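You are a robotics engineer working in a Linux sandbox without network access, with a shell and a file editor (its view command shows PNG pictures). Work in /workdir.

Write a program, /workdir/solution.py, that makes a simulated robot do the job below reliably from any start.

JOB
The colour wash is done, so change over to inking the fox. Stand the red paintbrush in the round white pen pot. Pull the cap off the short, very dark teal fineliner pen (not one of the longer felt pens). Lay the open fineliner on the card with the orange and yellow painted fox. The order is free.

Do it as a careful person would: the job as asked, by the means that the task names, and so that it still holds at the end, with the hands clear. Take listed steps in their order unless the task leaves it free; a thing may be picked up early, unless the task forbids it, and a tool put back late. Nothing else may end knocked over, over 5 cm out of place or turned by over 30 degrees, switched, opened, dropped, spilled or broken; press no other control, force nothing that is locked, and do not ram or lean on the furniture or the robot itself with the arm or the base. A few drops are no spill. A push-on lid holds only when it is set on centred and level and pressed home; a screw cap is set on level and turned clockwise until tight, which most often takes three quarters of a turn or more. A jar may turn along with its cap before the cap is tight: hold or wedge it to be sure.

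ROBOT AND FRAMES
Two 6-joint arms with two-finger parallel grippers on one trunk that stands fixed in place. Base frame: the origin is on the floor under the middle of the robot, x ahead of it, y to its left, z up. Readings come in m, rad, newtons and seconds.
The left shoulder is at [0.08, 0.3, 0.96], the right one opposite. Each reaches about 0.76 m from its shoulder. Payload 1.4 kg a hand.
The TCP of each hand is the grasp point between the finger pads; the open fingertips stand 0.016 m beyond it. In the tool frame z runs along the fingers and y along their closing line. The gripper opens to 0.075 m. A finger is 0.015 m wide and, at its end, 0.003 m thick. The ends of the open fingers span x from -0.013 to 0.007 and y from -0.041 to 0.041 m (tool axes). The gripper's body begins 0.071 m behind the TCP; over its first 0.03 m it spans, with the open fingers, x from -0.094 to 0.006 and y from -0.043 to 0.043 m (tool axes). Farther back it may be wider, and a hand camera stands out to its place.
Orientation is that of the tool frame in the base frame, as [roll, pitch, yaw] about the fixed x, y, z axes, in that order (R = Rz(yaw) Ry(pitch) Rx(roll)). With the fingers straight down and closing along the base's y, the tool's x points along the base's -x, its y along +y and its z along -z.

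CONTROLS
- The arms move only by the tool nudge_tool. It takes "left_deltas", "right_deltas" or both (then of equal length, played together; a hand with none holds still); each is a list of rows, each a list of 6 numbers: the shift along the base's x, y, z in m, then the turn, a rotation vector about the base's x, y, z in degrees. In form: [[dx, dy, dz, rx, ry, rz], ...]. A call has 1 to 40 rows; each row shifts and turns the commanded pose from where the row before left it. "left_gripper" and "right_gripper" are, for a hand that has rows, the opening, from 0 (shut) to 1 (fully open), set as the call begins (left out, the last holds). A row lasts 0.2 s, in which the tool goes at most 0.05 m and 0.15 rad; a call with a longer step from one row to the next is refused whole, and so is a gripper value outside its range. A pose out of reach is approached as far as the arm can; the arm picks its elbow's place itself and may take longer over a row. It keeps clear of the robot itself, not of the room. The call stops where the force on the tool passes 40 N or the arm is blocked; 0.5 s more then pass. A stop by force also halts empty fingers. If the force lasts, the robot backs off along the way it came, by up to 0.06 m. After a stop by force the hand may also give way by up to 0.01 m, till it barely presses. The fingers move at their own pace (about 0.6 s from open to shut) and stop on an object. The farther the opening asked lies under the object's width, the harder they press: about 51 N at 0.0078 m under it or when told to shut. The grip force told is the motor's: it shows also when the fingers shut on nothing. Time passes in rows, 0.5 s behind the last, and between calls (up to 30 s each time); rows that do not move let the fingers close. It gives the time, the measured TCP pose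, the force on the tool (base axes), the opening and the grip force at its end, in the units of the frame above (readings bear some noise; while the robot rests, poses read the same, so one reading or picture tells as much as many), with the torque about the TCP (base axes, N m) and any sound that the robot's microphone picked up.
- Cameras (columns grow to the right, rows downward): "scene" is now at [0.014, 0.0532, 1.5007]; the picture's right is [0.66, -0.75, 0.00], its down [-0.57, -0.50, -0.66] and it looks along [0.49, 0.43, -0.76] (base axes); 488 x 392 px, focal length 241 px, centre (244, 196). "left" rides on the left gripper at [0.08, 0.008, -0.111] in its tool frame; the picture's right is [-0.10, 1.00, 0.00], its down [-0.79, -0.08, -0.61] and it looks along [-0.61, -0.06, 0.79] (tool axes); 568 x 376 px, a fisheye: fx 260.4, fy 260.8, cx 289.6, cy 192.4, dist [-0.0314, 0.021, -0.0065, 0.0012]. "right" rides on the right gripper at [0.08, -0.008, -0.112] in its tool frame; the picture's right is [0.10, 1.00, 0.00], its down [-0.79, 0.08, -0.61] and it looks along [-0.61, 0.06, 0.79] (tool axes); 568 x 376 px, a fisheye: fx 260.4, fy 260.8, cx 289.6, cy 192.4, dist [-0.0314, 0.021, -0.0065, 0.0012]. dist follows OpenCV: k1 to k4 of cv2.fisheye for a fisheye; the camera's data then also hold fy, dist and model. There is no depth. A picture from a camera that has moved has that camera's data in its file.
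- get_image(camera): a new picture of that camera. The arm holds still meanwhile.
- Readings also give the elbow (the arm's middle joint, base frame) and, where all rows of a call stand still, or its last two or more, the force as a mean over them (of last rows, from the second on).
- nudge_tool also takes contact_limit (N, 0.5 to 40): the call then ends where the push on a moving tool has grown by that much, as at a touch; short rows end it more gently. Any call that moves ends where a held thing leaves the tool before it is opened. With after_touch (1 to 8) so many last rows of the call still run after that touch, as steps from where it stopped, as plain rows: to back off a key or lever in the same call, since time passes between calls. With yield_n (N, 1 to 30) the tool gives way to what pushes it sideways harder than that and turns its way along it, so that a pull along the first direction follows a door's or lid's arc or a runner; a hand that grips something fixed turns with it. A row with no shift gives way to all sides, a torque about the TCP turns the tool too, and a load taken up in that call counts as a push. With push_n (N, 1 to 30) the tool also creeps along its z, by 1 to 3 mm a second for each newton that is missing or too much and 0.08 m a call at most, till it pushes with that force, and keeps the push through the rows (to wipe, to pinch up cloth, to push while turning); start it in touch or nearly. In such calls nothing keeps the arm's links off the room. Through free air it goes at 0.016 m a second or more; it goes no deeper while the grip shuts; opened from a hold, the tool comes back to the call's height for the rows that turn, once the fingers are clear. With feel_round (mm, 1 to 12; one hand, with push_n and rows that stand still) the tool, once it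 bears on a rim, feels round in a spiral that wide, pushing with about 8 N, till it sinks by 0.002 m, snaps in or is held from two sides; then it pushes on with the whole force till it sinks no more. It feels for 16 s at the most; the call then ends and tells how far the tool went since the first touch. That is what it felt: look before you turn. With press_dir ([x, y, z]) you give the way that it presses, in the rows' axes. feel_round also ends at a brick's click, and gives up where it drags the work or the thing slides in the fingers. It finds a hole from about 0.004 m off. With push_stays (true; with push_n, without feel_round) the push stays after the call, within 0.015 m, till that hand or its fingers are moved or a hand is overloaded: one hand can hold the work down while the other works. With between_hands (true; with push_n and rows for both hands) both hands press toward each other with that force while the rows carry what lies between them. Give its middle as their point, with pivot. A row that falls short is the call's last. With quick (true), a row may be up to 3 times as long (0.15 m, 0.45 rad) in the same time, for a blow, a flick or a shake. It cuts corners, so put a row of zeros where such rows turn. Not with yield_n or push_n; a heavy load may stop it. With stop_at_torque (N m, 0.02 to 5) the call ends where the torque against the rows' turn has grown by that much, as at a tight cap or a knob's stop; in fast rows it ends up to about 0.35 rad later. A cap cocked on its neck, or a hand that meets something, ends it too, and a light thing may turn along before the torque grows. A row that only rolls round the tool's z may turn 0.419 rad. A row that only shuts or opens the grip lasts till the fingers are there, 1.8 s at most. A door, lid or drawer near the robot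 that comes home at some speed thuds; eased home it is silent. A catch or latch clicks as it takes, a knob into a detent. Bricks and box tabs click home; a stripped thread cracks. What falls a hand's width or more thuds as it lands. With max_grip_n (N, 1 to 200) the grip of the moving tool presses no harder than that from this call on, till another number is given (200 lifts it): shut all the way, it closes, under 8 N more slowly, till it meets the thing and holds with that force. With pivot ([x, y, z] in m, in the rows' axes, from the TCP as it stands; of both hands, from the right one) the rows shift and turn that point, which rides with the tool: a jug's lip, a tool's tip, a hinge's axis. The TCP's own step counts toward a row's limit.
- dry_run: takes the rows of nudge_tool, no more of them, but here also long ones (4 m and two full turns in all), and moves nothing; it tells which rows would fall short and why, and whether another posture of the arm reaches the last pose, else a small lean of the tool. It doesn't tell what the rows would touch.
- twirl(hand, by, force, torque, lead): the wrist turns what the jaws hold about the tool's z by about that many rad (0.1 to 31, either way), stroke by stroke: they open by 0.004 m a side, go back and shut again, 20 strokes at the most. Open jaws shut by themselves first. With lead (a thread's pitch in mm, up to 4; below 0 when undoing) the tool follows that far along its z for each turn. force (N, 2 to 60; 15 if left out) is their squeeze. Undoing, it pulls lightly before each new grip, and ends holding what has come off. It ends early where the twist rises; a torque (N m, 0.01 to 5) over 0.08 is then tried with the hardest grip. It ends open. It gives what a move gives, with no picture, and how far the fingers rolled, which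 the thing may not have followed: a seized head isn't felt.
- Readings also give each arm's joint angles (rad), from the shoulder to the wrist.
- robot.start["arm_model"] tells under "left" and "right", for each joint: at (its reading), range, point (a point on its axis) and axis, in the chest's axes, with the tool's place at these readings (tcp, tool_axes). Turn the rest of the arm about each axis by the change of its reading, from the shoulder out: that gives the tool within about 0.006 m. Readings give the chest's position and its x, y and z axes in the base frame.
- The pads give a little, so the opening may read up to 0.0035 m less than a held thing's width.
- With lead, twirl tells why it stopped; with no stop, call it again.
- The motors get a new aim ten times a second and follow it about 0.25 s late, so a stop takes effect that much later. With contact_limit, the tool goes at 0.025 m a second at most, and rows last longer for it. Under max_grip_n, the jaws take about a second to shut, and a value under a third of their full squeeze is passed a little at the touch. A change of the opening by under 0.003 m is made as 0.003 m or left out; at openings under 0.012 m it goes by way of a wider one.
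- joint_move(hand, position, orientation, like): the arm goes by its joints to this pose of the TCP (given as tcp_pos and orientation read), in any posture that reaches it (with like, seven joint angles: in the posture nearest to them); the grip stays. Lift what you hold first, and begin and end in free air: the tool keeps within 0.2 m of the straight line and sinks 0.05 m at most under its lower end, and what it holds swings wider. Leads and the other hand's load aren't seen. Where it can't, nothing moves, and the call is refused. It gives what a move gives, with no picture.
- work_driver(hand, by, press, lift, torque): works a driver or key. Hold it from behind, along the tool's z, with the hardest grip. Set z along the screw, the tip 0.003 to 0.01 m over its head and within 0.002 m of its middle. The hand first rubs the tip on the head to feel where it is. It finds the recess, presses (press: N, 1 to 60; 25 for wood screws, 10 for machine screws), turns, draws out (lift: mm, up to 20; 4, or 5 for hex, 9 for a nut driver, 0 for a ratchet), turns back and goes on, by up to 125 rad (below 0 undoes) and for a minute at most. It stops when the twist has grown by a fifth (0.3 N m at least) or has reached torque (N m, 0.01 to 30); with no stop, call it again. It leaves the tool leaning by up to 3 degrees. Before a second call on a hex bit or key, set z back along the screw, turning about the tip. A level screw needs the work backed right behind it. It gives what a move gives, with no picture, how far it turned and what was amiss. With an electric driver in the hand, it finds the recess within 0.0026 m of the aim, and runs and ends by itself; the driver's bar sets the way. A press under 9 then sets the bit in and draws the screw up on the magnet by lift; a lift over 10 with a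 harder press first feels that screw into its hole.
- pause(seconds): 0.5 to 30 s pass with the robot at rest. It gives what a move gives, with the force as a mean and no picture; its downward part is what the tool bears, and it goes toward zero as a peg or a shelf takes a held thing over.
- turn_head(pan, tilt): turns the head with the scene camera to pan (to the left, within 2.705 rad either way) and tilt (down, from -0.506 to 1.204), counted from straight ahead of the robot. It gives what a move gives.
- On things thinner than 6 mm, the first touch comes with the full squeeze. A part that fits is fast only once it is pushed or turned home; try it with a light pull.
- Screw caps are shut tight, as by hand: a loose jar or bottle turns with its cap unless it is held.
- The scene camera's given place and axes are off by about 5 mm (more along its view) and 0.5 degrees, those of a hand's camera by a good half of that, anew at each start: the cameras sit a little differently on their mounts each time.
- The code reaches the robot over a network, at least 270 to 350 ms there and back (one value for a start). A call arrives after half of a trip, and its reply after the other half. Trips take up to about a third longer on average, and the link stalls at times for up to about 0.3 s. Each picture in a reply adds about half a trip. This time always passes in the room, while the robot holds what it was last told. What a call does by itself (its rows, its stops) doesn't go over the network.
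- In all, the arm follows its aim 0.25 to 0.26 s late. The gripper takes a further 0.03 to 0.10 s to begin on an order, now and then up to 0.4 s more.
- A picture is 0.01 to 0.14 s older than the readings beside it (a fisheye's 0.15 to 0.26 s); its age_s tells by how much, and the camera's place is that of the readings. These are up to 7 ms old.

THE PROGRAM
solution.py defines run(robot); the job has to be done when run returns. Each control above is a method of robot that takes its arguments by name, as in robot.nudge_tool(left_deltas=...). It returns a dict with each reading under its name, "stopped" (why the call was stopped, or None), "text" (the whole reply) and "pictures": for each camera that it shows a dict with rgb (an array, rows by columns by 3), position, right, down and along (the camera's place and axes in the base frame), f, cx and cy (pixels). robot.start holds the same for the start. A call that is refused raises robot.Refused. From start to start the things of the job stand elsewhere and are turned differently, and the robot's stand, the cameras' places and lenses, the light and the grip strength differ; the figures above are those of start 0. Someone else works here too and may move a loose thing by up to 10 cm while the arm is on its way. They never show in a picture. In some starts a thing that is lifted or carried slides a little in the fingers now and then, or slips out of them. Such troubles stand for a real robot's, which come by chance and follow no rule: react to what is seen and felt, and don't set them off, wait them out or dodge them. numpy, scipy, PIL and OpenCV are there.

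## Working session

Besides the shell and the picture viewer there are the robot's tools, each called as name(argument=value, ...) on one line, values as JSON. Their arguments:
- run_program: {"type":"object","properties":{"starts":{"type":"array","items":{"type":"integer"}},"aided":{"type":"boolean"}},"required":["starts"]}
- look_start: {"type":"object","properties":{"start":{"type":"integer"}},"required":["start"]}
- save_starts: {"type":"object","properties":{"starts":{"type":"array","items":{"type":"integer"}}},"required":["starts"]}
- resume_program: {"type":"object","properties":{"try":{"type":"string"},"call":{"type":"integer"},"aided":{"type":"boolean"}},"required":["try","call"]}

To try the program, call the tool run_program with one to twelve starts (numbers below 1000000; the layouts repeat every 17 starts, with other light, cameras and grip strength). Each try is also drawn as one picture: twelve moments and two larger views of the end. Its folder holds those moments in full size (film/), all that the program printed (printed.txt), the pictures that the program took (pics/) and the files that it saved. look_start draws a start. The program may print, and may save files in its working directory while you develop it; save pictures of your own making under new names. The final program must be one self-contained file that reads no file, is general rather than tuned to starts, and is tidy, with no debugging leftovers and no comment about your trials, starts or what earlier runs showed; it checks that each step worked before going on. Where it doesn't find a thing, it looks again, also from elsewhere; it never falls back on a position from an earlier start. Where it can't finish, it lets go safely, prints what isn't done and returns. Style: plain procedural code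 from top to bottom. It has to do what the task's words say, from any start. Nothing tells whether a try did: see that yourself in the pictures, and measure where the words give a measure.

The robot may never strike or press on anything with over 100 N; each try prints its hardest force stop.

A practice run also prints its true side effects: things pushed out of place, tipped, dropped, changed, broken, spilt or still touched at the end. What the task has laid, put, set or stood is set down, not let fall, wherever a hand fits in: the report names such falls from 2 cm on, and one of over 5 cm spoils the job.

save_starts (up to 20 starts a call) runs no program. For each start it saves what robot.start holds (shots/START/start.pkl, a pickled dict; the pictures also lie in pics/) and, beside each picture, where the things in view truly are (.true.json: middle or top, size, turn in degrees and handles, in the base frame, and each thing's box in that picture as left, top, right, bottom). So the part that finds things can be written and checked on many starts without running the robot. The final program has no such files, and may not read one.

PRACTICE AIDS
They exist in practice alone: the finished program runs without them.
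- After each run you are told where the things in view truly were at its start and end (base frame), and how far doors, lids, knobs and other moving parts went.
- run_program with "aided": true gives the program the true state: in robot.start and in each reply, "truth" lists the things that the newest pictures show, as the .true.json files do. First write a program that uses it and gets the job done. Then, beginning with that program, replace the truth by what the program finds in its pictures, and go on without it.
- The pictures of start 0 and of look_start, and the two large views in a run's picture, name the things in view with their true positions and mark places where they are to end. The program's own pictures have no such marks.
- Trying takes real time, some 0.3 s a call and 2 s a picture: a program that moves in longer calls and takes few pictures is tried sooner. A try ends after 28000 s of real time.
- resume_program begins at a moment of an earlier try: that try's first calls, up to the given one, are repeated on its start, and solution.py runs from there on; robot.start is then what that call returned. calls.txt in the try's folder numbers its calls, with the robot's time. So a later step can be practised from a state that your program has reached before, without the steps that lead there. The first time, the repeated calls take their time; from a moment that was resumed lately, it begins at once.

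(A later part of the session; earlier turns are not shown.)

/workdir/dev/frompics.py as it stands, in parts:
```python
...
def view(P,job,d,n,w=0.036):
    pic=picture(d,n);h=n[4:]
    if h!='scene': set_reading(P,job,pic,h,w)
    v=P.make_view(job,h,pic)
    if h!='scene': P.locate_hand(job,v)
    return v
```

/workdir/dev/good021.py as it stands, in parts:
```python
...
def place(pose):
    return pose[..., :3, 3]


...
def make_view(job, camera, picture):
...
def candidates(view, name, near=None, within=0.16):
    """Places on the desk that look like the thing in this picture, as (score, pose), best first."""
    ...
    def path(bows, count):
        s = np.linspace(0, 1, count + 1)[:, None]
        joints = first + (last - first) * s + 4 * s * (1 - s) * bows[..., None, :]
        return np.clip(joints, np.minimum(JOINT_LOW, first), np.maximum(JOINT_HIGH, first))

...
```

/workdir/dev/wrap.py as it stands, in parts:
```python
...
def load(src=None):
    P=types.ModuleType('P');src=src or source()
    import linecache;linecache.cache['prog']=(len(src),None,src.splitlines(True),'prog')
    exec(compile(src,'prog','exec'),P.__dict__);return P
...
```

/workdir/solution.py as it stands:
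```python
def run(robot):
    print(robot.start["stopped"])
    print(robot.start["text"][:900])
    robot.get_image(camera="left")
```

resume_program(try="021_start2045", call=49)

```text
start 2045: the program ran to its end; ended at 103 s after 1 calls; force stops 0; side effects: fineliner is still touched; picture: runs/023_start2045/film.png
truly, at the start (base frame, m): red paintbrush middle [0.308, -0.27, 0.764], turned -90.0 degrees; pen pot middle [0.338, -0.185, 0.809], turned 29.0 degrees; fineliner middle [0.404, 0.02, 0.765], turned -90.0 degrees; painted fox card middle [0.68, -0.08, 0.76], turned -92.0 degrees; pencil middle [0.49, 0.23, 0.764], turned -87.0 degrees; pencil sketch card middle [0.59, 0.278, 0.76], turned -86.0 degrees; blank card middle [0.585, -0.4, 0.76], turned -93.0 degrees; scarlet pen cap middle [0.646, 0.187, 0.764], turned -157.0 degrees; fineliner cap middle [0.355, 0.021, 0.765], turned -90.0 degrees; clear ruler middle [0.612, 0.105, 0.761], turned -60.0 degrees; dark red pen cap middle [0.635, 0.112, 0.764], turned -146.0 degrees; salmon pen cap middle [0.677, 0.143, 0.764], turned -145.0 degrees; orange paint pan middle [0.715, -0.392, 0.766], turned -90.0 degrees; scarlet felt pen middle [0.673, 0.123, 0.764], turned -157.0 degrees; fan switch middle [0.734, 0.387, 0.788], slid to 0.0 (shut 0.0, open 0.012); yellow paint pan middle [0.715, -0.43, 0.766], turned -50.0 degrees
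truly, at the end (base frame, m): red paintbrush middle [0.308, -0.27, 0.764], turned -90.0 degrees; pen pot middle [0.338, -0.185, 0.809], turned 29.0 degrees; fineliner middle [0.543, 0.039, 0.979], turned -72.0 degrees; painted fox card middle [0.68, -0.08, 0.76], turned -92.0 degrees; fineliner cap middle [0.404, 0.07, 0.766], turned 15.0 degrees; clear ruler middle [0.612, 0.105, 0.761], turned -60.0 degrees; dark red pen cap middle [0.635, 0.112, 0.764], turned -146.0 degrees; dark red felt pen middle [0.673, 0.054, 0.764], turned -146.0 degrees; scarlet felt pen middle [0.673, 0.123, 0.764], turned -157.0 degrees; salmon pen cap middle [0.677, 0.143, 0.764], turned -145.0 degrees; salmon felt pen middle [0.716, 0.085, 0.764], turned -145.0 degrees; orange felt pen middle [0.732, 0.024, 0.764], turned 28.0 degrees; scarlet pen cap middle [0.646, 0.187, 0.764], turned -157.0 degrees; pencil middle [0.49, 0.23, 0.764], turned -87.0 degrees; orange pen cap middle [0.765, -0.038, 0.764], turned 28.0 degrees; pencil sketch card middle [0.59, 0.278, 0.76], turned -86.0 degrees
truly, parts that move: fan switch slides from 0 (shut) to 12 (open) mm: 0 at the start, 0 to 0 on the way, 0 at the end
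stopped in row 5 (left hand): the held thing left the tool; the commanded pose is now the measured one
t: 102.1
left_tcp_pos: [0.2958, 0.0362, 0.9176]
left_orientation: [-2.606, 0.386, -3.049]
left_contact_force: [-0.8, -0.5, -0.4]
left_torque: [-0.02, -0.01, -0.03]
left_grip_width: 0.0
left_finger_force: 38.8
left_joint angles: [0.7, -0.061, 0.0, 2.267, 0.297, 1.442, 0.726]
left_elbow: [0.0629, 0.2969, 1.224]
right_tcp_pos: [0.5607, 0.0268, 0.9724]
right_orientation: [2.15, 0.607, 2.681]
right_contact_force: [-0.9, -0.8, 0.3]
right_torque: [-0.01, 0.02, 0.0]
right_grip_width: 0.0086
right_finger_force: 50.0
right_joint angles: [0.457, 0.588, 0.0, 1.515, -0.049, 1.309, 0.742]
right_elbow: [0.209, -0.2261, 1.1802]
left joints allow a turn about the tool's z of: [2.967, -1.222]
chest position: [-0.0001, -0.0001, 0.9601]
chest axes: [[1.0, 0.0, 0.0], [0.0, 1.0, 0.0], [0.0, 0.0, 1.0]]
head pan, tilt: [0.098, 1.002]
heard: thud
stopped in row 5 (left hand): the held thing left the tool; the co
```

```bash
cd /workdir; cp dev/good021.py solution.py; cd dev; cat frompics.py | head -30; python3 - <<'E'
import sys,glob,json,numpy as np
sys.path.insert(0,'/workdir')
import solution as P
from PIL import Image
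from scipy.spatial.transform import Rotation
P.unhidden=lambda job,view: np.ones(view['rgb'].shape[:2],np.float32)
for f in sorted(glob.glob('/workdir/runs/021_start2043/pics/*scene.png')):
    d=json.load(open(f[:-3]+'json'));d['rgb']=np.array(Image.open(f).convert('RGB'))
    v=P.make_view({},'scene',d)
    c=P.candidates(v,'pot',np.array([0.31,-0.09]),0.12)
    print(f[-13:],[(round(float(s),2),P.place(p)[:2].round(4).tolist()) for s,p in c[:1]])
E
```

```text
import json
from views import *
def picture(d,n):
    j=json.load(open(f'{d}/pics/{n}.json'));j['rgb']=cv2.imread(f'{d}/pics/{n}.png')[...,::-1].copy();return j
def set_reading(P,job,pic,h,w):
    from scipy.spatial.transform import Rotation as R
    T=np.eye(4);T[:3,:3]=R.from_matrix(np.column_stack([pic['right'],pic['down'],pic['along']])).as_matrix();T[:3,3]=pic['position']
    T=T@np.linalg.inv(P.make_pose(*P.MOUNT[h]))
    job['reading']=dict(job['reading'],**{h+'_tcp_pos':T[:3,3],h+'_orientation':R.from_matrix(T[:3,:3]).as_euler('xyz'),h+'_grip_width':w})
def view(P,job,d,n,w=0.036):
    pic=picture(d,n);h=n[4:]
    if h!='scene': set_reading(P,job,pic,h,w)
    v=P.make_view(job,h,pic)
    if h!='scene': P.locate_hand(job,v)
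    return v
000_scene.png [(1.06, [0.3418, -0.0641])]
010_scene.png [(0.98, [0.3401, -0.0639])]
011_scene.png [(0.97, [0.3401, -0.0639])]
012_scene.png [(0.97, [0.3401, -0.0639])]
018_scene.png [(0.98, [0.3401, -0.0639])]
022_scene.png [(1.08, [0.2996, -0.1115])]
061_scene.png [(1.19, [0.2995, -0.1116])]
075_scene.png [(1.18, [0.2995, -0.1115])]
078_scene.png [(1.15, [0.2994, -0.1115])]
093_scene.png [(1.19, [0.2994, -0.1115])]
099_scene.png [(1.19, [0.2994, -0.1115])]
100_scene.png [(1.2, [0.2994, -0.1115])]
105_scene.png [(1.19, [0.2994, -0.1115])]
108_scene.png [(1.18, [0.2994, -0.1115])]
126_scene.png [(1.09, [0.2995, -0.1114])]
129_scene.png [(1.11, [0.2997, -0.1115])]
132_scene.png [(0.9, [0.2996, -0.1118])]
143_scene.png [(0.97, [0.2993, -0.1119])]
147_scene.png [(0.98, [0.2993, -0.1119])]
```

View /workdir/runs/021_start2043/film.png

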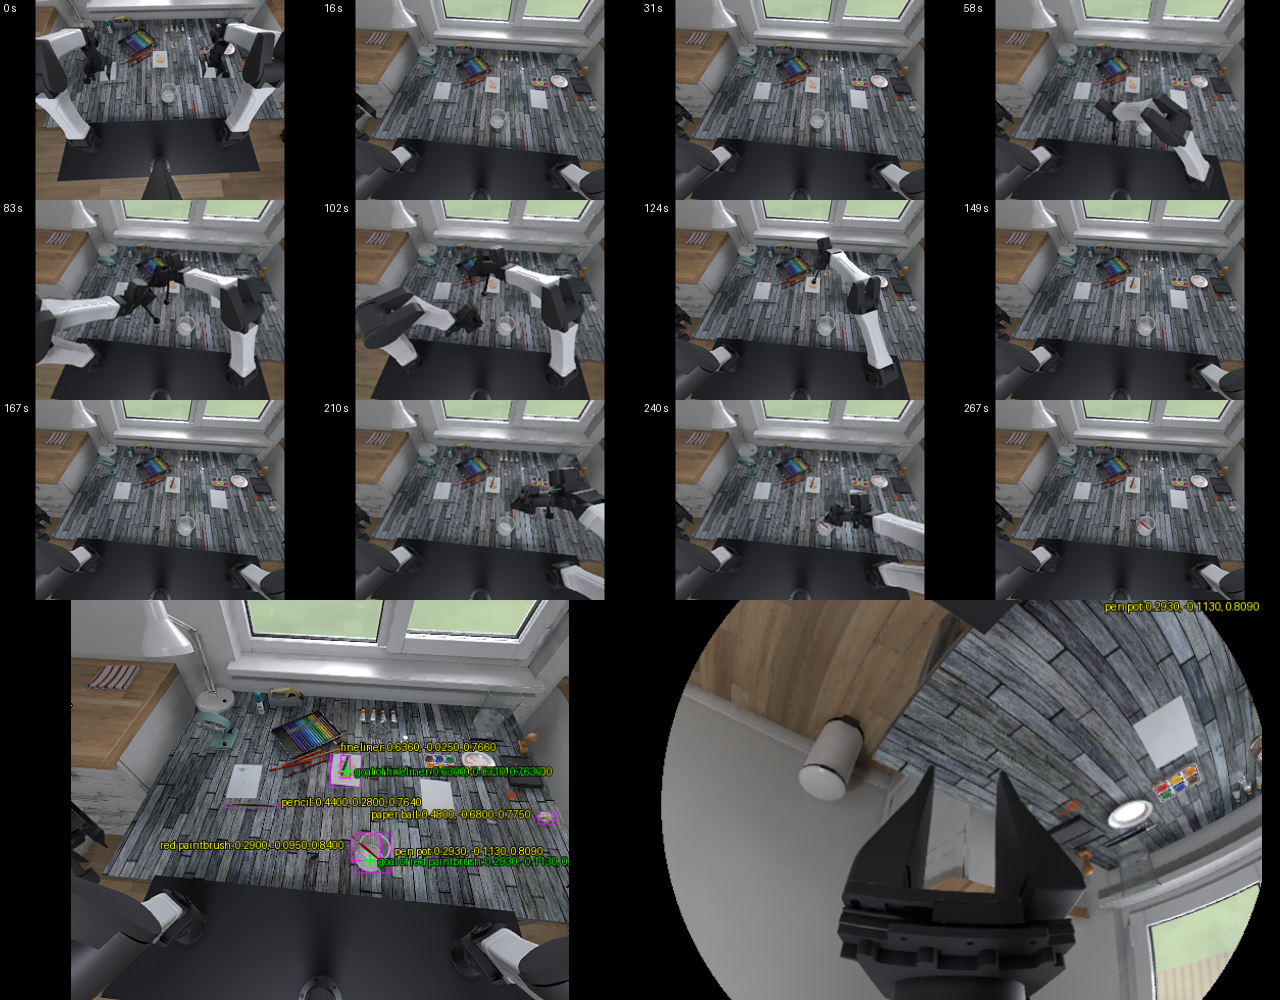

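```bash
cd /workdir; cmp solution.py runs/021_start2040/solution.py && echo unchanged
```

```text
unchanged
```

run_program(starts=[2052,2053,2054,2055,2056,31337,90210,141421,271828,314159,577215,866025])

```text
start 2052: the program ran to its end; ended at 266 s after 121 calls; force stops 0; side effects: none; picture: runs/024_start2052/film.png
truly, at the start (base frame, m): red paintbrush middle [0.358, -0.12, 0.764], turned -90.0 degrees; pen pot middle [0.488, 0.029, 0.809], turned 113.0 degrees; fineliner middle [0.454, 0.17, 0.765], turned -90.0 degrees; painted fox card middle [0.73, 0.07, 0.76], turned -92.0 degrees; fineliner cap middle [0.405, 0.171, 0.765], turned -90.0 degrees; pencil middle [0.54, 0.38, 0.764], turned -87.0 degrees; blank card middle [0.635, -0.25, 0.76], turned -93.0 degrees; clear ruler middle [0.662, 0.255, 0.761], turned -60.0 degrees; pencil sketch card middle [0.64, 0.428, 0.76], turned -86.0 degrees; dark red pen cap middle [0.685, 0.262, 0.764], turned -146.0 degrees; scarlet pen cap middle [0.696, 0.337, 0.764], turned -157.0 degrees; paper ball middle [0.58, -0.58, 0.775], turned -70.0 degrees; scarlet felt pen middle [0.723, 0.273, 0.764], turned -157.0 degrees; dark red felt pen middle [0.723, 0.204, 0.764], turned -146.0 degrees; red paint pan middle [0.765, -0.318, 0.766], turned -10.0 degrees; yellow paint pan middle [0.765, -0.28, 0.766], turned -50.0 degrees
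truly, at the end (base frame, m): red paintbrush middle [0.498, 0.046, 0.84], turned 151.0 degrees; pen pot middle [0.488, 0.029, 0.809], turned 113.0 degrees; fineliner middle [0.72, 0.056, 0.766], turned 117.0 degrees; painted fox card middle [0.73, 0.07, 0.76], turned -92.0 degrees
truly, parts that move: spray button slides from 0 (shut) to 5 (open) mm: -0 at the start, -0 to -0 on the way, -0 at the end
Done: pulling the cap off the fineliner.
Done: laying the open fineliner on the fox card.
Done: standing the paintbrush in the pen pot.

start 2053: the program ran to its end; ended at 259 s after 122 calls; force stops 0; side effects: none; picture: runs/024_start2053/film.png
truly, at the start (base frame, m): red paintbrush middle [0.358, -0.07, 0.764], turned -90.0 degrees; pen pot middle [0.502, 0.132, 0.809], turned 42.0 degrees; fineliner middle [0.454, 0.22, 0.765], turned -90.0 degrees; painted fox card middle [0.73, 0.12, 0.76], turned -92.0 degrees; fineliner cap middle [0.405, 0.221, 0.765], turned -90.0 degrees; pencil middle [0.54, 0.43, 0.764], turned -87.0 degrees; blank card middle [0.635, -0.2, 0.76], turned -93.0 degrees; clear ruler middle [0.662, 0.305, 0.761], turned -60.0 degrees; paper ball middle [0.58, -0.53, 0.775], turned -70.0 degrees; dark red pen cap middle [0.685, 0.312, 0.764], turned -146.0 degrees; pencil sketch card middle [0.64, 0.478, 0.76], turned -86.0 degrees; scarlet pen cap middle [0.696, 0.387, 0.764], turned -157.0 degrees; scarlet felt pen middle [0.723, 0.323, 0.764], turned -157.0 degrees; dark red felt pen middle [0.723, 0.254, 0.764], turned -146.0 degrees; red paint pan middle [0.765, -0.268, 0.766], turned -10.0 degrees; yellow paint pan middle [0.765, -0.23, 0.766], turned -50.0 degrees
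truly, at the end (base frame, m): red paintbrush middle [0.51, 0.149, 0.841], turned -124.0 degrees; pen pot middle [0.502, 0.132, 0.809], turned 42.0 degrees; fineliner middle [0.722, 0.113, 0.766], turned -54.0 degrees; painted fox card middle [0.73, 0.12, 0.76], turned -92.0 degrees
truly, parts that move: spray button slides from 0 (shut) to 5 (open) mm: -0 at the start, -0 to -0 on the way, -0 at the end
Done: pulling the cap off the fineliner.
Done: laying the open fineliner on the fox card.
Done: standing the paintbrush in the pen pot.

start 2054: the program ran to its end; ended at 254 s after 121 calls; force stops 0; side effects: none; picture: runs/024_start2054/film.png
truly, at the start (base frame, m): red paintbrush middle [0.479, -0.185, 0.764], turned -45.0 degrees; pen pot middle [0.404, -0.077, 0.809], turned -35.0 degrees; fineliner middle [0.342, 0.088, 0.765], turned -45.0 degrees; painted fox card middle [0.608, 0.212, 0.76], turned -47.0 degrees; clear ruler middle [0.429, 0.295, 0.761], turned -15.0 degrees; dark red pen cap middle [0.44, 0.316, 0.764], turned -101.0 degrees; scarlet pen cap middle [0.395, 0.377, 0.764], turned -112.0 degrees; salmon pen cap middle [0.448, 0.367, 0.764], turned -100.0 degrees; scarlet felt pen middle [0.46, 0.351, 0.764], turned -112.0 degrees; dark red felt pen middle [0.509, 0.302, 0.764], turned -101.0 degrees; salmon felt pen middle [0.517, 0.355, 0.764], turned -100.0 degrees; pencil middle [0.255, 0.297, 0.764], turned -42.0 degrees; pencil sketch card middle [0.291, 0.402, 0.76], turned -41.0 degrees; orange felt pen middle [0.571, 0.323, 0.764], turned 73.0 degrees; plum felt pen middle [0.547, 0.452, 0.766], turned 173.0 degrees; violet felt pen middle [0.557, 0.451, 0.766], turned 173.0 degrees
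truly, at the end (base frame, m): red paintbrush middle [0.423, -0.079, 0.84], turned -50.0 degrees; pen pot middle [0.404, -0.077, 0.809], turned -35.0 degrees; fineliner middle [0.611, 0.21, 0.765], turned -15.0 degrees; painted fox card middle [0.606, 0.213, 0.76], turned -47.0 degrees; fan rotor middle [0.313, 0.603, 0.875], turned to 0.0 degrees (shut 0.0, open 360.0); pencil sketch card middle [0.291, 0.402, 0.76], turned -41.0 degrees; card drying fan middle [0.329, 0.618, 0.846], turned -45.0 degrees; pencil middle [0.255, 0.297, 0.764], turned -42.0 degrees; clear ruler middle [0.429, 0.295, 0.761], turned -15.0 degrees; scarlet felt pen middle [0.46, 0.351, 0.764], turned -112.0 degrees; desk lamp middle [0.364, 0.789, 0.988], turned -33.0 degrees
truly, parts that move: fan switch slides from 0 (shut) to 12 (open) mm: 0 at the start, 0 to 0 on the way, 0 at the end; fan rotor turns from 0 (shut) to 360 (open) degrees: 0 at the start, 0 to 0 on the way, 0 at the end; spray button slides from 0 (shut) to 5 (open) mm: -0 at the start, -0 to -0 on the way, -0 at the end
Done: pulling the cap off the fineliner.
Done: laying the open fineliner on the fox card.
Done: standing the paintbrush in the pen pot.

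start 2055: the program ran to its end; ended at 268 s after 119 calls; force stops 0; side effects: fineliner/cap on the floor; picture: runs/024_start2055/film.png
truly, at the start (base frame, m): red paintbrush middle [0.479, -0.185, 0.764], turned -45.0 degrees; pen pot middle [0.404, -0.084, 0.809], turned 42.0 degrees; fineliner middle [0.342, 0.088, 0.765], turned -45.0 degrees; painted fox card middle [0.608, 0.212, 0.76], turned -47.0 degrees; clear ruler middle [0.429, 0.295, 0.761], turned -15.0 degrees; dark red pen cap middle [0.44, 0.316, 0.764], turned -101.0 degrees; scarlet pen cap middle [0.395, 0.377, 0.764], turned -112.0 degrees; salmon pen cap middle [0.448, 0.367, 0.764], turned -100.0 degrees; scarlet felt pen middle [0.46, 0.351, 0.764], turned -112.0 degrees; dark red felt pen middle [0.509, 0.302, 0.764], turned -101.0 degrees; salmon felt pen middle [0.517, 0.355, 0.764], turned -100.0 degrees; pencil middle [0.255, 0.297, 0.764], turned -42.0 degrees; pencil sketch card middle [0.291, 0.402, 0.76], turned -41.0 degrees; orange felt pen middle [0.571, 0.323, 0.764], turned 73.0 degrees; plum felt pen middle [0.547, 0.452, 0.766], turned 173.0 degrees; violet felt pen middle [0.557, 0.451, 0.766], turned 173.0 degrees
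truly, at the end (base frame, m): red paintbrush middle [0.423, -0.081, 0.84], turned -92.0 degrees; pen pot middle [0.404, -0.084, 0.809], turned 42.0 degrees; fineliner middle [0.609, 0.215, 0.765], turned 174.0 degrees; painted fox card middle [0.606, 0.213, 0.76], turned -47.0 degrees; fan rotor middle [0.313, 0.603, 0.875], turned to 0.0 degrees (shut 0.0, open 360.0); pencil sketch card middle [0.291, 0.402, 0.76], turned -41.0 degrees; card drying fan middle [0.329, 0.618, 0.846], turned -45.0 degrees; pencil middle [0.255, 0.297, 0.764], turned -42.0 degrees; clear ruler middle [0.429, 0.295, 0.761], turned -15.0 degrees; scarlet felt pen middle [0.46, 0.351, 0.764], turned -112.0 degrees; desk lamp middle [0.364, 0.789, 0.988], turned -33.0 degrees
truly, parts that move: fan switch slides from 0 (shut) to 12 (open) mm: 0 at the start, 0 to 0 on the way, 0 at the end; fan rotor turns from 0 (shut) to 360 (open) degrees: 0 at the start, 0 to 0 on the way, 0 at the end; spray button slides from 0 (shut) to 5 (open) mm: -0 at the start, -0 to -0 on the way, -0 at the end
Giving up this part: the fallen cap is not on the bare desk.
Done: pulling the cap off the fineliner.
Done: laying the open fineliner on the fox card.
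Done: standing the paintbrush in the pen pot.

start 2056: the program ran to its end; ended at 247 s after 120 calls; force stops 0; side effects: none; picture: runs/024_start2056/film.png
truly, at the start (base frame, m): red paintbrush middle [0.373, -0.009, 0.764], turned -45.0 degrees; pen pot middle [0.277, 0.185, 0.809], turned 165.0 degrees; fineliner middle [0.236, 0.264, 0.765], turned -45.0 degrees; painted fox card middle [0.502, 0.389, 0.76], turned -47.0 degrees; dark red felt pen middle [0.403, 0.479, 0.764], turned -101.0 degrees; clear ruler middle [0.323, 0.472, 0.761], turned -15.0 degrees; dark red pen cap middle [0.334, 0.493, 0.764], turned -101.0 degrees; orange felt pen middle [0.465, 0.499, 0.764], turned 73.0 degrees; fineliner cap middle [0.2, 0.23, 0.765], turned -45.0 degrees; orange pen cap middle [0.532, 0.479, 0.764], turned 73.0 degrees; scarlet felt pen middle [0.354, 0.527, 0.764], turned -112.0 degrees; salmon felt pen middle [0.411, 0.531, 0.764], turned -100.0 degrees; salmon pen cap middle [0.342, 0.544, 0.764], turned -100.0 degrees; water glass middle [0.657, 0.39, 0.817], turned -45.0 degrees; eraser middle [0.569, 0.507, 0.765], turned -7.0 degrees; scarlet pen cap middle [0.289, 0.554, 0.764], turned -112.0 degrees
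truly, at the end (base frame, m): red paintbrush middle [0.282, 0.204, 0.84], turned -20.0 degrees; pen pot middle [0.277, 0.185, 0.809], turned 165.0 degrees; fineliner middle [0.497, 0.395, 0.765], turned 173.0 degrees; painted fox card middle [0.503, 0.39, 0.76], turned -47.0 degrees; pencil middle [0.148, 0.474, 0.764], turned -42.0 degrees; pencil sketch card middle [0.185, 0.578, 0.76], turned -41.0 degrees; scarlet pen cap middle [0.289, 0.554, 0.764], turned -112.0 degrees; clear ruler middle [0.323, 0.472, 0.761], turned -15.0 degrees; dark red pen cap middle [0.334, 0.493, 0.764], turned -101.0 degrees; salmon pen cap middle [0.342, 0.544, 0.764], turned -100.0 degrees; scarlet felt pen middle [0.354, 0.527, 0.764], turned -112.0 degrees; dark red felt pen middle [0.403, 0.479, 0.764], turned -101.0 degrees; salmon felt pen middle [0.411, 0.531, 0.764], turned -100.0 degrees; orange felt pen middle [0.465, 0.499, 0.764], turned 73.0 degrees; plum felt pen middle [0.441, 0.629, 0.766], turned 173.0 degrees; violet felt pen middle [0.451, 0.628, 0.766], turned 173.0 degrees
truly, parts that move: fan rotor turns from 0 (shut) to 360 (open) degrees: 0 at the start, 0 to 0 on the way, 0 at the end; fan switch slides from 0 (shut) to 12 (open) mm: 0 at the start, 0 to 0 on the way, 0 at the end; spray button slides from 0 (shut) to 5 (open) mm: -0 at the start, -0 to -0 on the way, -0 at the end
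Done: pulling the cap off the fineliner.
Done: laying the open fineliner on the fox card.
Done: standing the paintbrush in the pen pot.

start 31337: the program ran to its end; ended at 261 s after 121 calls; force stops 0; side effects: none; picture: runs/024_start31337/film.png
truly, at the start (base frame, m): red paintbrush middle [0.308, -0.27, 0.764], turned -90.0 degrees; pen pot middle [0.342, -0.118, 0.809], turned -5.0 degrees; fineliner middle [0.404, 0.02, 0.765], turned -90.0 degrees; painted fox card middle [0.68, -0.08, 0.76], turned -92.0 degrees; pencil middle [0.49, 0.23, 0.764], turned -87.0 degrees; pencil sketch card middle [0.59, 0.278, 0.76], turned -86.0 degrees; blank card middle [0.585, -0.4, 0.76], turned -93.0 degrees; scarlet pen cap middle [0.646, 0.187, 0.764], turned -157.0 degrees; fineliner cap middle [0.355, 0.021, 0.765], turned -90.0 degrees; clear ruler middle [0.612, 0.105, 0.761], turned -60.0 degrees; dark red pen cap middle [0.635, 0.112, 0.764], turned -146.0 degrees; salmon pen cap middle [0.677, 0.143, 0.764], turned -145.0 degrees; orange paint pan middle [0.715, -0.392, 0.766], turned -90.0 degrees; scarlet felt pen middle [0.673, 0.123, 0.764], turned -157.0 degrees; yellow paint pan middle [0.715, -0.43, 0.766], turned -50.0 degrees; fan switch middle [0.734, 0.387, 0.788], slid to 0.0 (shut 0.0, open 0.012)
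truly, at the end (base frame, m): red paintbrush middle [0.361, -0.119, 0.84], turned -15.0 degrees; pen pot middle [0.342, -0.118, 0.809], turned -5.0 degrees; fineliner middle [0.68, -0.075, 0.765], turned -102.0 degrees; painted fox card middle [0.68, -0.08, 0.76], turned -92.0 degrees
truly, parts that move: fan switch slides from 0 (shut) to 12 (open) mm: 0 at the start, 0 to 0 on the way, 0 at the end; fan rotor turns from 0 (shut) to 360 (open) degrees: 0 at the start, 0 to 0 on the way, 0 at the end; spray button slides from 0 (shut) to 5 (open) mm: -0 at the start, -0 to -0 on the way, -0 at the end
Done: pulling the cap off the fineliner.
Done: laying the open fineliner on the fox card.
Done: standing the paintbrush in the pen pot.

start 90210: the program ran to its end; ended at 264 s after 122 calls; force stops 0; side effects: none; picture: runs/024_start90210/film.png
truly, at the start (base frame, m): red paintbrush middle [0.308, -0.17, 0.764], turned -90.0 degrees; pen pot middle [0.41, -0.022, 0.809], turned 8.0 degrees; fineliner middle [0.404, 0.12, 0.765], turned -90.0 degrees; painted fox card middle [0.68, 0.02, 0.76], turned -92.0 degrees; pencil middle [0.49, 0.33, 0.764], turned -87.0 degrees; fineliner cap middle [0.355, 0.121, 0.765], turned -90.0 degrees; blank card middle [0.585, -0.3, 0.76], turned -93.0 degrees; pencil sketch card middle [0.59, 0.378, 0.76], turned -86.0 degrees; clear ruler middle [0.612, 0.205, 0.761], turned -60.0 degrees; scarlet pen cap middle [0.646, 0.287, 0.764], turned -157.0 degrees; dark red pen cap middle [0.635, 0.212, 0.764], turned -146.0 degrees; salmon pen cap middle [0.677, 0.243, 0.764], turned -145.0 degrees; scarlet felt pen middle [0.673, 0.223, 0.764], turned -157.0 degrees; orange paint pan middle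 [0.715, -0.292, 0.766], turned -90.0 degrees; yellow paint pan middle [0.715, -0.33, 0.766], turned -50.0 degrees; dark red felt pen middle [0.673, 0.154, 0.764], turned -146.0 degrees
truly, at the end (base frame, m): red paintbrush middle [0.392, 0.072, 0.841], turned 8.0 degrees; pen pot middle [0.377, 0.06, 0.809], turned 8.0 degrees; fineliner middle [0.673, 0.006, 0.766], turned -64.0 degrees; painted fox card middle [0.68, 0.021, 0.76], turned -92.0 degrees; pencil middle [0.49, 0.33, 0.764], turned -87.0 degrees
truly, parts that move: spray button slides from 0 (shut) to 5 (open) mm: -0 at the start, -0 to -0 on the way, -0 at the end
Done: pulling the cap off the fineliner.
Done: laying the open fineliner on the fox card.
Done: standing the paintbrush in the pen pot.

start 141421: the program ran to its end; ended at 283 s after 132 calls; force stops 0; side effects: none; picture: runs/024_start141421/film.png
truly, at the start (base frame, m): red paintbrush middle [0.479, -0.185, 0.764], turned -45.0 degrees; pen pot middle [0.404, -0.084, 0.809], turned 42.0 degrees; fineliner middle [0.342, 0.088, 0.765], turned -45.0 degrees; painted fox card middle [0.608, 0.212, 0.76], turned -47.0 degrees; dark red pen cap middle [0.44, 0.316, 0.764], turned -101.0 degrees; clear ruler middle [0.429, 0.295, 0.761], turned -15.0 degrees; scarlet pen cap middle [0.395, 0.377, 0.764], turned -112.0 degrees; salmon pen cap middle [0.448, 0.367, 0.764], turned -100.0 degrees; scarlet felt pen middle [0.46, 0.351, 0.764], turned -112.0 degrees; dark red felt pen middle [0.509, 0.302, 0.764], turned -101.0 degrees; salmon felt pen middle [0.517, 0.355, 0.764], turned -100.0 degrees; pencil middle [0.255, 0.297, 0.764], turned -42.0 degrees; pencil sketch card middle [0.291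, 0.402, 0.76], turned -41.0 degrees; orange felt pen middle [0.571, 0.323, 0.764], turned 73.0 degrees; plum felt pen middle [0.547, 0.452, 0.766], turned 173.0 degrees; violet felt pen middle [0.557, 0.451, 0.766], turned 173.0 degrees
truly, at the end (base frame, m): red paintbrush middle [0.422, -0.079, 0.84], turned -93.0 degrees; pen pot middle [0.404, -0.084, 0.809], turned 42.0 degrees; fineliner middle [0.618, 0.212, 0.765], turned 173.0 degrees; painted fox card middle [0.606, 0.213, 0.76], turned -47.0 degrees; fan rotor middle [0.313, 0.603, 0.875], turned to 0.0 degrees (shut 0.0, open 360.0); pencil sketch card middle [0.291, 0.402, 0.76], turned -41.0 degrees; card drying fan middle [0.329, 0.618, 0.846], turned -45.0 degrees; pencil middle [0.255, 0.297, 0.764], turned -42.0 degrees; clear ruler middle [0.429, 0.295, 0.761], turned -15.0 degrees; scarlet felt pen middle [0.46, 0.351, 0.764], turned -112.0 degrees; desk lamp middle [0.364, 0.789, 0.988], turned -33.0 degrees
truly, parts that move: fan switch slides from 0 (shut) to 12 (open) mm: 0 at the start, 0 to 0 on the way, 0 at the end; fan rotor turns from 0 (shut) to 360 (open) degrees: 0 at the start, 0 to 0 on the way, 0 at the end; spray button slides from 0 (shut) to 5 (open) mm: -0 at the start, -0 to -0 on the way, -0 at the end
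Done: pulling the cap off the fineliner.
Done: laying the open fineliner on the fox card.
Done: standing the paintbrush in the pen pot.

start 271828: the program ran to its end; ended at 263 s after 130 calls; force stops 0; side effects: none; picture: runs/024_start271828/film.png
truly, at the start (base frame, m): red paintbrush middle [0.479, -0.185, 0.764], turned -45.0 degrees; pen pot middle [0.404, -0.084, 0.809], turned 42.0 degrees; fineliner middle [0.342, 0.088, 0.765], turned -45.0 degrees; painted fox card middle [0.608, 0.212, 0.76], turned -47.0 degrees; dark red pen cap middle [0.44, 0.316, 0.764], turned -101.0 degrees; clear ruler middle [0.429, 0.295, 0.761], turned -15.0 degrees; scarlet pen cap middle [0.395, 0.377, 0.764], turned -112.0 degrees; salmon pen cap middle [0.448, 0.367, 0.764], turned -100.0 degrees; scarlet felt pen middle [0.46, 0.351, 0.764], turned -112.0 degrees; dark red felt pen middle [0.509, 0.302, 0.764], turned -101.0 degrees; salmon felt pen middle [0.517, 0.355, 0.764], turned -100.0 degrees; pencil middle [0.255, 0.297, 0.764], turned -42.0 degrees; pencil sketch card middle [0.291, 0.402, 0.76], turned -41.0 degrees; orange felt pen middle [0.571, 0.323, 0.764], turned 73.0 degrees; plum felt pen middle [0.547, 0.452, 0.766], turned 173.0 degrees; violet felt pen middle [0.557, 0.451, 0.766], turned 173.0 degrees
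truly, at the end (base frame, m): red paintbrush middle [0.42, -0.074, 0.841], turned -109.0 degrees; pen pot middle [0.404, -0.084, 0.809], turned 42.0 degrees; fineliner middle [0.606, 0.216, 0.765], turned 173.0 degrees; painted fox card middle [0.609, 0.213, 0.76], turned -47.0 degrees; fan rotor middle [0.313, 0.603, 0.875], turned to 0.0 degrees (shut 0.0, open 360.0); pencil sketch card middle [0.291, 0.402, 0.76], turned -41.0 degrees; card drying fan middle [0.329, 0.618, 0.846], turned -45.0 degrees; pencil middle [0.255, 0.297, 0.764], turned -42.0 degrees; clear ruler middle [0.429, 0.295, 0.761], turned -15.0 degrees; scarlet felt pen middle [0.46, 0.351, 0.764], turned -112.0 degrees; desk lamp middle [0.364, 0.789, 0.988], turned -33.0 degrees
truly, parts that move: fan switch slides from 0 (shut) to 12 (open) mm: 0 at the start, 0 to 0 on the way, 0 at the end; fan rotor turns from 0 (shut) to 360 (open) degrees: 0 at the start, 0 to 0 on the way, 0 at the end; spray button slides from 0 (shut) to 5 (open) mm: -0 at the start, -0 to -0 on the way, -0 at the end
Done: pulling the cap off the fineliner.
Done: laying the open fineliner on the fox card.
Done: standing the paintbrush in the pen pot.

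start 314159: the program ran to its end; ended at 254 s after 125 calls; force stops 0; side effects: none; picture: runs/024_start314159/film.png
truly, at the start (base frame, m): red paintbrush middle [0.373, -0.009, 0.764], turned -45.0 degrees; pen pot middle [0.277, 0.185, 0.809], turned 165.0 degrees; fineliner middle [0.236, 0.264, 0.765], turned -45.0 degrees; painted fox card middle [0.502, 0.389, 0.76], turned -47.0 degrees; dark red felt pen middle [0.403, 0.479, 0.764], turned -101.0 degrees; clear ruler middle [0.323, 0.472, 0.761], turned -15.0 degrees; dark red pen cap middle [0.334, 0.493, 0.764], turned -101.0 degrees; orange felt pen middle [0.465, 0.499, 0.764], turned 73.0 degrees; fineliner cap middle [0.2, 0.23, 0.765], turned -45.0 degrees; orange pen cap middle [0.532, 0.479, 0.764], turned 73.0 degrees; scarlet felt pen middle [0.354, 0.527, 0.764], turned -112.0 degrees; salmon felt pen middle [0.411, 0.531, 0.764], turned -100.0 degrees; salmon pen cap middle [0.342, 0.544, 0.764], turned -100.0 degrees; water glass middle [0.657, 0.39, 0.817], turned -45.0 degrees; eraser middle [0.569, 0.507, 0.765], turned -7.0 degrees; scarlet pen cap middle [0.289, 0.554, 0.764], turned -112.0 degrees
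truly, at the end (base frame, m): red paintbrush middle [0.284, 0.204, 0.84], turned 96.0 degrees; pen pot middle [0.277, 0.185, 0.809], turned 165.0 degrees; fineliner middle [0.496, 0.393, 0.765], turned 173.0 degrees; painted fox card middle [0.501, 0.389, 0.76], turned -47.0 degrees; pencil middle [0.148, 0.474, 0.764], turned -42.0 degrees; pencil sketch card middle [0.185, 0.578, 0.76], turned -41.0 degrees; scarlet pen cap middle [0.289, 0.554, 0.764], turned -112.0 degrees; clear ruler middle [0.323, 0.472, 0.761], turned -15.0 degrees; dark red pen cap middle [0.334, 0.493, 0.764], turned -101.0 degrees; salmon pen cap middle [0.342, 0.544, 0.764], turned -100.0 degrees; scarlet felt pen middle [0.354, 0.527, 0.764], turned -112.0 degrees; dark red felt pen middle [0.403, 0.479, 0.764], turned -101.0 degrees; salmon felt pen middle [0.411, 0.531, 0.764], turned -100.0 degrees; orange felt pen middle [0.465, 0.499, 0.764], turned 73.0 degrees; plum felt pen middle [0.441, 0.629, 0.766], turned 173.0 degrees; violet felt pen middle [0.451, 0.628, 0.766], turned 173.0 degrees
truly, parts that move: fan rotor turns from 0 (shut) to 360 (open) degrees: 0 at the start, 0 to 0 on the way, 0 at the end; fan switch slides from 0 (shut) to 12 (open) mm: 0 at the start, 0 to 0 on the way, 0 at the end; spray button slides from 0 (shut) to 5 (open) mm: -0 at the start, -0 to -0 on the way, -0 at the end
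Done: pulling the cap off the fineliner.
Done: laying the open fineliner on the fox card.
Done: standing the paintbrush in the pen pot.

start 577215: the program ran to its end; ended at 358 s after 166 calls; force stops 0; side effects: none; picture: runs/024_start577215/film.png
truly, at the start (base frame, m): red paintbrush middle [0.479, -0.185, 0.764], turned -45.0 degrees; pen pot middle [0.404, -0.077, 0.809], turned -35.0 degrees; fineliner middle [0.342, 0.088, 0.765], turned -45.0 degrees; painted fox card middle [0.608, 0.212, 0.76], turned -47.0 degrees; clear ruler middle [0.429, 0.295, 0.761], turned -15.0 degrees; dark red pen cap middle [0.44, 0.316, 0.764], turned -101.0 degrees; scarlet pen cap middle [0.395, 0.377, 0.764], turned -112.0 degrees; salmon pen cap middle [0.448, 0.367, 0.764], turned -100.0 degrees; scarlet felt pen middle [0.46, 0.351, 0.764], turned -112.0 degrees; dark red felt pen middle [0.509, 0.302, 0.764], turned -101.0 degrees; salmon felt pen middle [0.517, 0.355, 0.764], turned -100.0 degrees; pencil middle [0.255, 0.297, 0.764], turned -42.0 degrees; pencil sketch card middle [0.291, 0.402, 0.76], turned -41.0 degrees; orange felt pen middle [0.571, 0.323, 0.764], turned 73.0 degrees; plum felt pen middle [0.547, 0.452, 0.766], turned 173.0 degrees; violet felt pen middle [0.557, 0.451, 0.766], turned 173.0 degrees
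truly, at the end (base frame, m): red paintbrush middle [0.423, -0.079, 0.84], turned -6.0 degrees; pen pot middle [0.404, -0.077, 0.809], turned -35.0 degrees; fineliner middle [0.605, 0.211, 0.765], turned -78.0 degrees; painted fox card middle [0.609, 0.212, 0.76], turned -47.0 degrees; fan rotor middle [0.313, 0.603, 0.875], turned to 0.0 degrees (shut 0.0, open 360.0); pencil sketch card middle [0.291, 0.402, 0.76], turned -41.0 degrees; card drying fan middle [0.329, 0.618, 0.846], turned -45.0 degrees; pencil middle [0.255, 0.297, 0.764], turned -42.0 degrees; salmon pen cap middle [0.448, 0.367, 0.764], turned -100.0 degrees; dark red pen cap middle [0.44, 0.316, 0.764], turned -101.0 degrees; clear ruler middle [0.429, 0.295, 0.761], turned -15.0 degrees; scarlet felt pen middle [0.46, 0.351, 0.764], turned -112.0 degrees; desk lamp middle [0.364, 0.789, 0.988], turned -33.0 degrees
truly, parts that move: fan switch slides from 0 (shut) to 12 (open) mm: 0 at the start, 0 to 0 on the way, 0 at the end; fan rotor turns from 0 (shut) to 360 (open) degrees: 0 at the start, 0 to 0 on the way, 0 at the end; spray button slides from 0 (shut) to 5 (open) mm: -0 at the start, -0 to -0 on the way, -0 at the end
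A step has failed: there is no free way for the arm.
A step has failed: there is no free way for the arm.
A step has failed: there is no free way for the arm.
A step has failed: there is no free way for the arm.
A step has failed: there is no free way for the arm.
A step has failed: there is no free way for the arm.
A step has failed: there is no free way for the arm.
A step has failed: there is no free way for the arm.
Done: pulling the cap off the fineliner.
Done: laying the open fineliner on the fox card.
Done: standing the paintbrush in the pen pot.

start 866025: the program ran to its end; ended at 262 s after 120 calls; force stops 0; side effects: none; picture: runs/024_start866025/film.png
truly, at the start (base frame, m): red paintbrush middle [0.258, -0.27, 0.764], turned -90.0 degrees; pen pot middle [0.336, -0.108, 0.809], turned -128.0 degrees; fineliner middle [0.354, 0.02, 0.765], turned -90.0 degrees; painted fox card middle [0.63, -0.08, 0.76], turned -92.0 degrees; pencil middle [0.44, 0.23, 0.764], turned -87.0 degrees; pencil sketch card middle [0.54, 0.278, 0.76], turned -86.0 degrees; blank card middle [0.535, -0.4, 0.76], turned -93.0 degrees; scarlet pen cap middle [0.596, 0.187, 0.764], turned -157.0 degrees; clear ruler middle [0.562, 0.105, 0.761], turned -60.0 degrees; dark red pen cap middle [0.585, 0.112, 0.764], turned -146.0 degrees; salmon pen cap middle [0.627, 0.143, 0.764], turned -145.0 degrees; orange paint pan middle [0.665, -0.392, 0.766], turned -90.0 degrees; fan switch middle [0.684, 0.387, 0.788], slid to 0.0 (shut 0.0, open 0.012); fan rotor middle [0.698, 0.405, 0.875], turned to 0.0 degrees (shut 0.0, open 360.0); scarlet felt pen middle [0.623, 0.123, 0.764], turned -157.0 degrees; fineliner cap middle [0.305, 0.021, 0.765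], turned -90.0 degrees
truly, at the end (base frame, m): red paintbrush middle [0.349, -0.093, 0.841], turned 57.0 degrees; pen pot middle [0.336, -0.108, 0.809], turned -128.0 degrees; fineliner middle [0.636, -0.08, 0.766], turned -72.0 degrees; painted fox card middle [0.629, -0.08, 0.76], turned -92.0 degrees; pencil middle [0.44, 0.23, 0.764], turned -87.0 degrees
truly, parts that move: fan switch slides from 0 (shut) to 12 (open) mm: 0 at the start, 0 to 0 on the way, 0 at the end; fan rotor turns from 0 (shut) to 360 (open) degrees: 0 at the start, 0 to 0 on the way, 0 at the end; spray button slides from 0 (shut) to 5 (open) mm: -0 at the start, -0 to -0 on the way, -0 at the end
Done: pulling the cap off the fineliner.
Done: laying the open fineliner on the fox card.
Done: standing the paintbrush in the pen pot.
```

```bash
cd /workdir/runs/024_start2055; ls pics | grep png | tr '\n' ' '; sed -n 28,56p calls.txt | tr '\n' ';'; cd pics; python3 - <<'E'
from PIL import Image
import glob
fs=[f for f in sorted(glob.glob('*.png')) if 37<=int(f[:3])<=66 and 'scene' not in f][:6]
print(fs)
W=Image.new('RGB',(568*3,376*2))
for i,n in enumerate(fs): W.paste(Image.open(n).point(lambda v:int(255*(v/255)**0.7)),((i%3)*568,(i//3)*376))
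W.save('/workdir/tmp/a.png')
E
```

```text
000_left.png 000_right.png 000_scene.png 005_left.png 009_right.png 010_scene.png 011_scene.png 012_scene.png 015_left.png 018_scene.png 021_left.png 022_scene.png 024_left.png 027_left.png 038_left.png 041_left.png 044_left.png 045_right.png 047_left.png 048_right.png 060_left.png 063_scene.png 066_left.png 067_scene.png 069_left.png 080_scene.png 082_left.png 086_left.png 090_scene.png 091_scene.png 093_right.png 096_right.png 098_scene.png 100_right.png 101_scene.png 103_right.png 105_right.png 117_right.png 119_left.png 120_scene.png 121_left.png 124_scene.png 125_left.png 129_scene.png 130_left.png 141_scene.png 143_right.png 145_scene.png 28 55.2 s nudge_tool;29 58.0 s nudge_tool;30 58.5 s get_image;31 62.1 s nudge_tool;32 62.5 s get_image;33 68.9 s nudge_tool;34 69.4 s get_image;35 70.2 s get_image;36 73.3 s nudge_tool;37 73.6 s get_image;38 74.4 s get_image;39 76.9 s nudge_tool;40 78.9 s nudge_tool;41 80.8 s nudge_tool;42 82.7 s nudge_tool;43 84.6 s nudge_tool;44 86.8 s nudge_tool;45 88.7 s nudge_tool;46 90.4 s nudge_tool;47 90.8 s get_image;48 97.0 s nudge_tool;49 97.4 s get_image;50 102.9 s nudge_tool;51 103.2 s get_image;52 104.1 s get_image;53 106.5 s nudge_tool;54 107.0 s get_image;55 109.4 s nudge_tool;56 111.1 s nudge_tool;['038_left.png', '041_left.png', '044_left.png', '045_right.png', '047_left.png', '048_right.png']
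```

View /workdir/tmp/a.png

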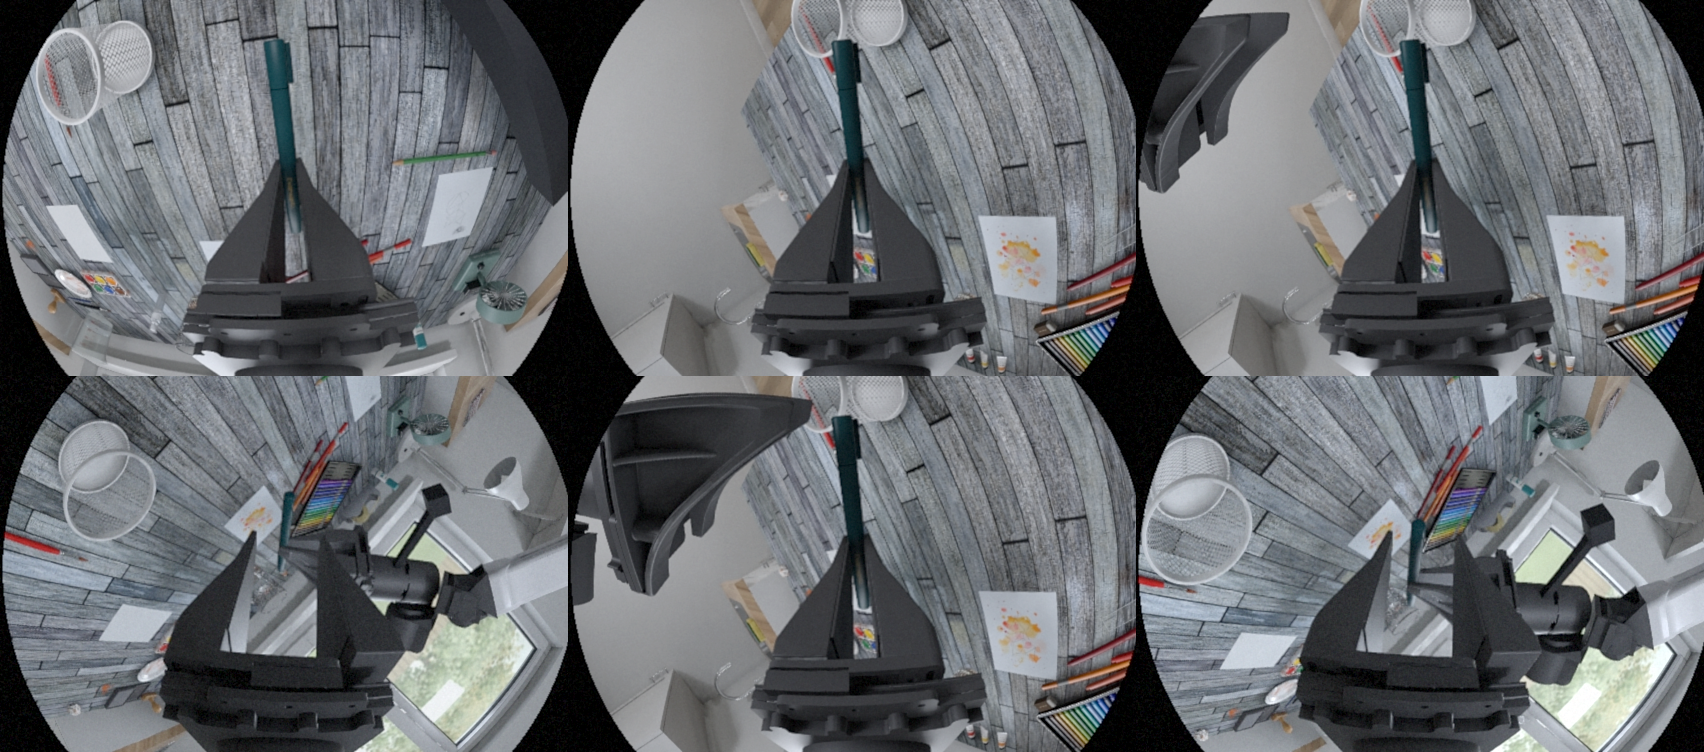

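```bash
cd /workdir; cat > solution.py <<'E'
def run(robot):
    s = robot.start
    print(s["stopped"], *[f"{k}={s[k]}" for k in s if any(w in k for w in ("tcp", "orient", "width", "contact"))])
    robot.get_image(camera="left")
    robot.get_image(camera="right")
E
```

```text
(no output)
```

resume_program(try="024_start2055", call=40)

```text
start 2055: the program ran to its end; ended at 80 s after 2 calls; force stops 0; side effects: fineliner is still touched; fineliner/cap is still touched; picture: runs/025_start2055/film.png
truly, at the start (base frame, m): red paintbrush middle [0.479, -0.185, 0.764], turned -45.0 degrees; pen pot middle [0.404, -0.084, 0.809], turned 42.0 degrees; fineliner middle [0.342, 0.088, 0.765], turned -45.0 degrees; painted fox card middle [0.608, 0.212, 0.76], turned -47.0 degrees; clear ruler middle [0.429, 0.295, 0.761], turned -15.0 degrees; dark red pen cap middle [0.44, 0.316, 0.764], turned -101.0 degrees; scarlet pen cap middle [0.395, 0.377, 0.764], turned -112.0 degrees; salmon pen cap middle [0.448, 0.367, 0.764], turned -100.0 degrees; scarlet felt pen middle [0.46, 0.351, 0.764], turned -112.0 degrees; dark red felt pen middle [0.509, 0.302, 0.764], turned -101.0 degrees; salmon felt pen middle [0.517, 0.355, 0.764], turned -100.0 degrees; pencil middle [0.255, 0.297, 0.764], turned -42.0 degrees; pencil sketch card middle [0.291, 0.402, 0.76], turned -41.0 degrees; orange felt pen middle [0.571, 0.323, 0.764], turned 73.0 degrees; plum felt pen middle [0.547, 0.452, 0.766], turned 173.0 degrees; violet felt pen middle [0.557, 0.451, 0.766], turned 173.0 degrees
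truly, at the end (base frame, m): red paintbrush middle [0.479, -0.185, 0.764], turned -45.0 degrees; pen pot middle [0.404, -0.084, 0.809], turned 42.0 degrees; fineliner middle [0.447, 0.056, 0.935], turned -74.0 degrees; painted fox card middle [0.608, 0.212, 0.76], turned -47.0 degrees; fineliner cap middle [0.399, 0.043, 0.934], turned -74.0 degrees; clear ruler middle [0.429, 0.295, 0.761], turned -15.0 degrees; dark red felt pen middle [0.509, 0.302, 0.764], turned -101.0 degrees; dark red pen cap middle [0.44, 0.316, 0.764], turned -101.0 degrees; orange felt pen middle [0.571, 0.323, 0.764], turned 73.0 degrees; scarlet felt pen middle [0.46, 0.351, 0.764], turned -112.0 degrees; salmon felt pen middle [0.517, 0.355, 0.764], turned -100.0 degrees; pencil middle [0.255, 0.297, 0.764], turned -42.0 degrees; orange pen cap middle [0.638, 0.302, 0.764], turned 73.0 degrees; salmon pen cap middle [0.448, 0.367, 0.764], turned -100.0 degrees; scarlet pen cap middle [0.395, 0.377, 0.764], turned -112.0 degrees; water glass middle [0.763, 0.213, 0.817], turned -45.0 degrees
truly, parts that move: fan switch slides from 0 (shut) to 12 (open) mm: 0 at the start, 0 to 0 on the way, 0 at the end
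None left_tcp_pos=[0.458, 0.0684, 0.9426] left_orientation=[-2.363, -0.054, -2.857] left_contact_force=[-3.6, -0.3, -0.1] left_grip_width=0.0084 right_tcp_pos=[0.3993, 0.0238, 0.931] right_orientation=[2.344, 0.124, -3.087] right_contact_force=[-1.9, -1.1, -0.4] right_grip_width=0.0086
```

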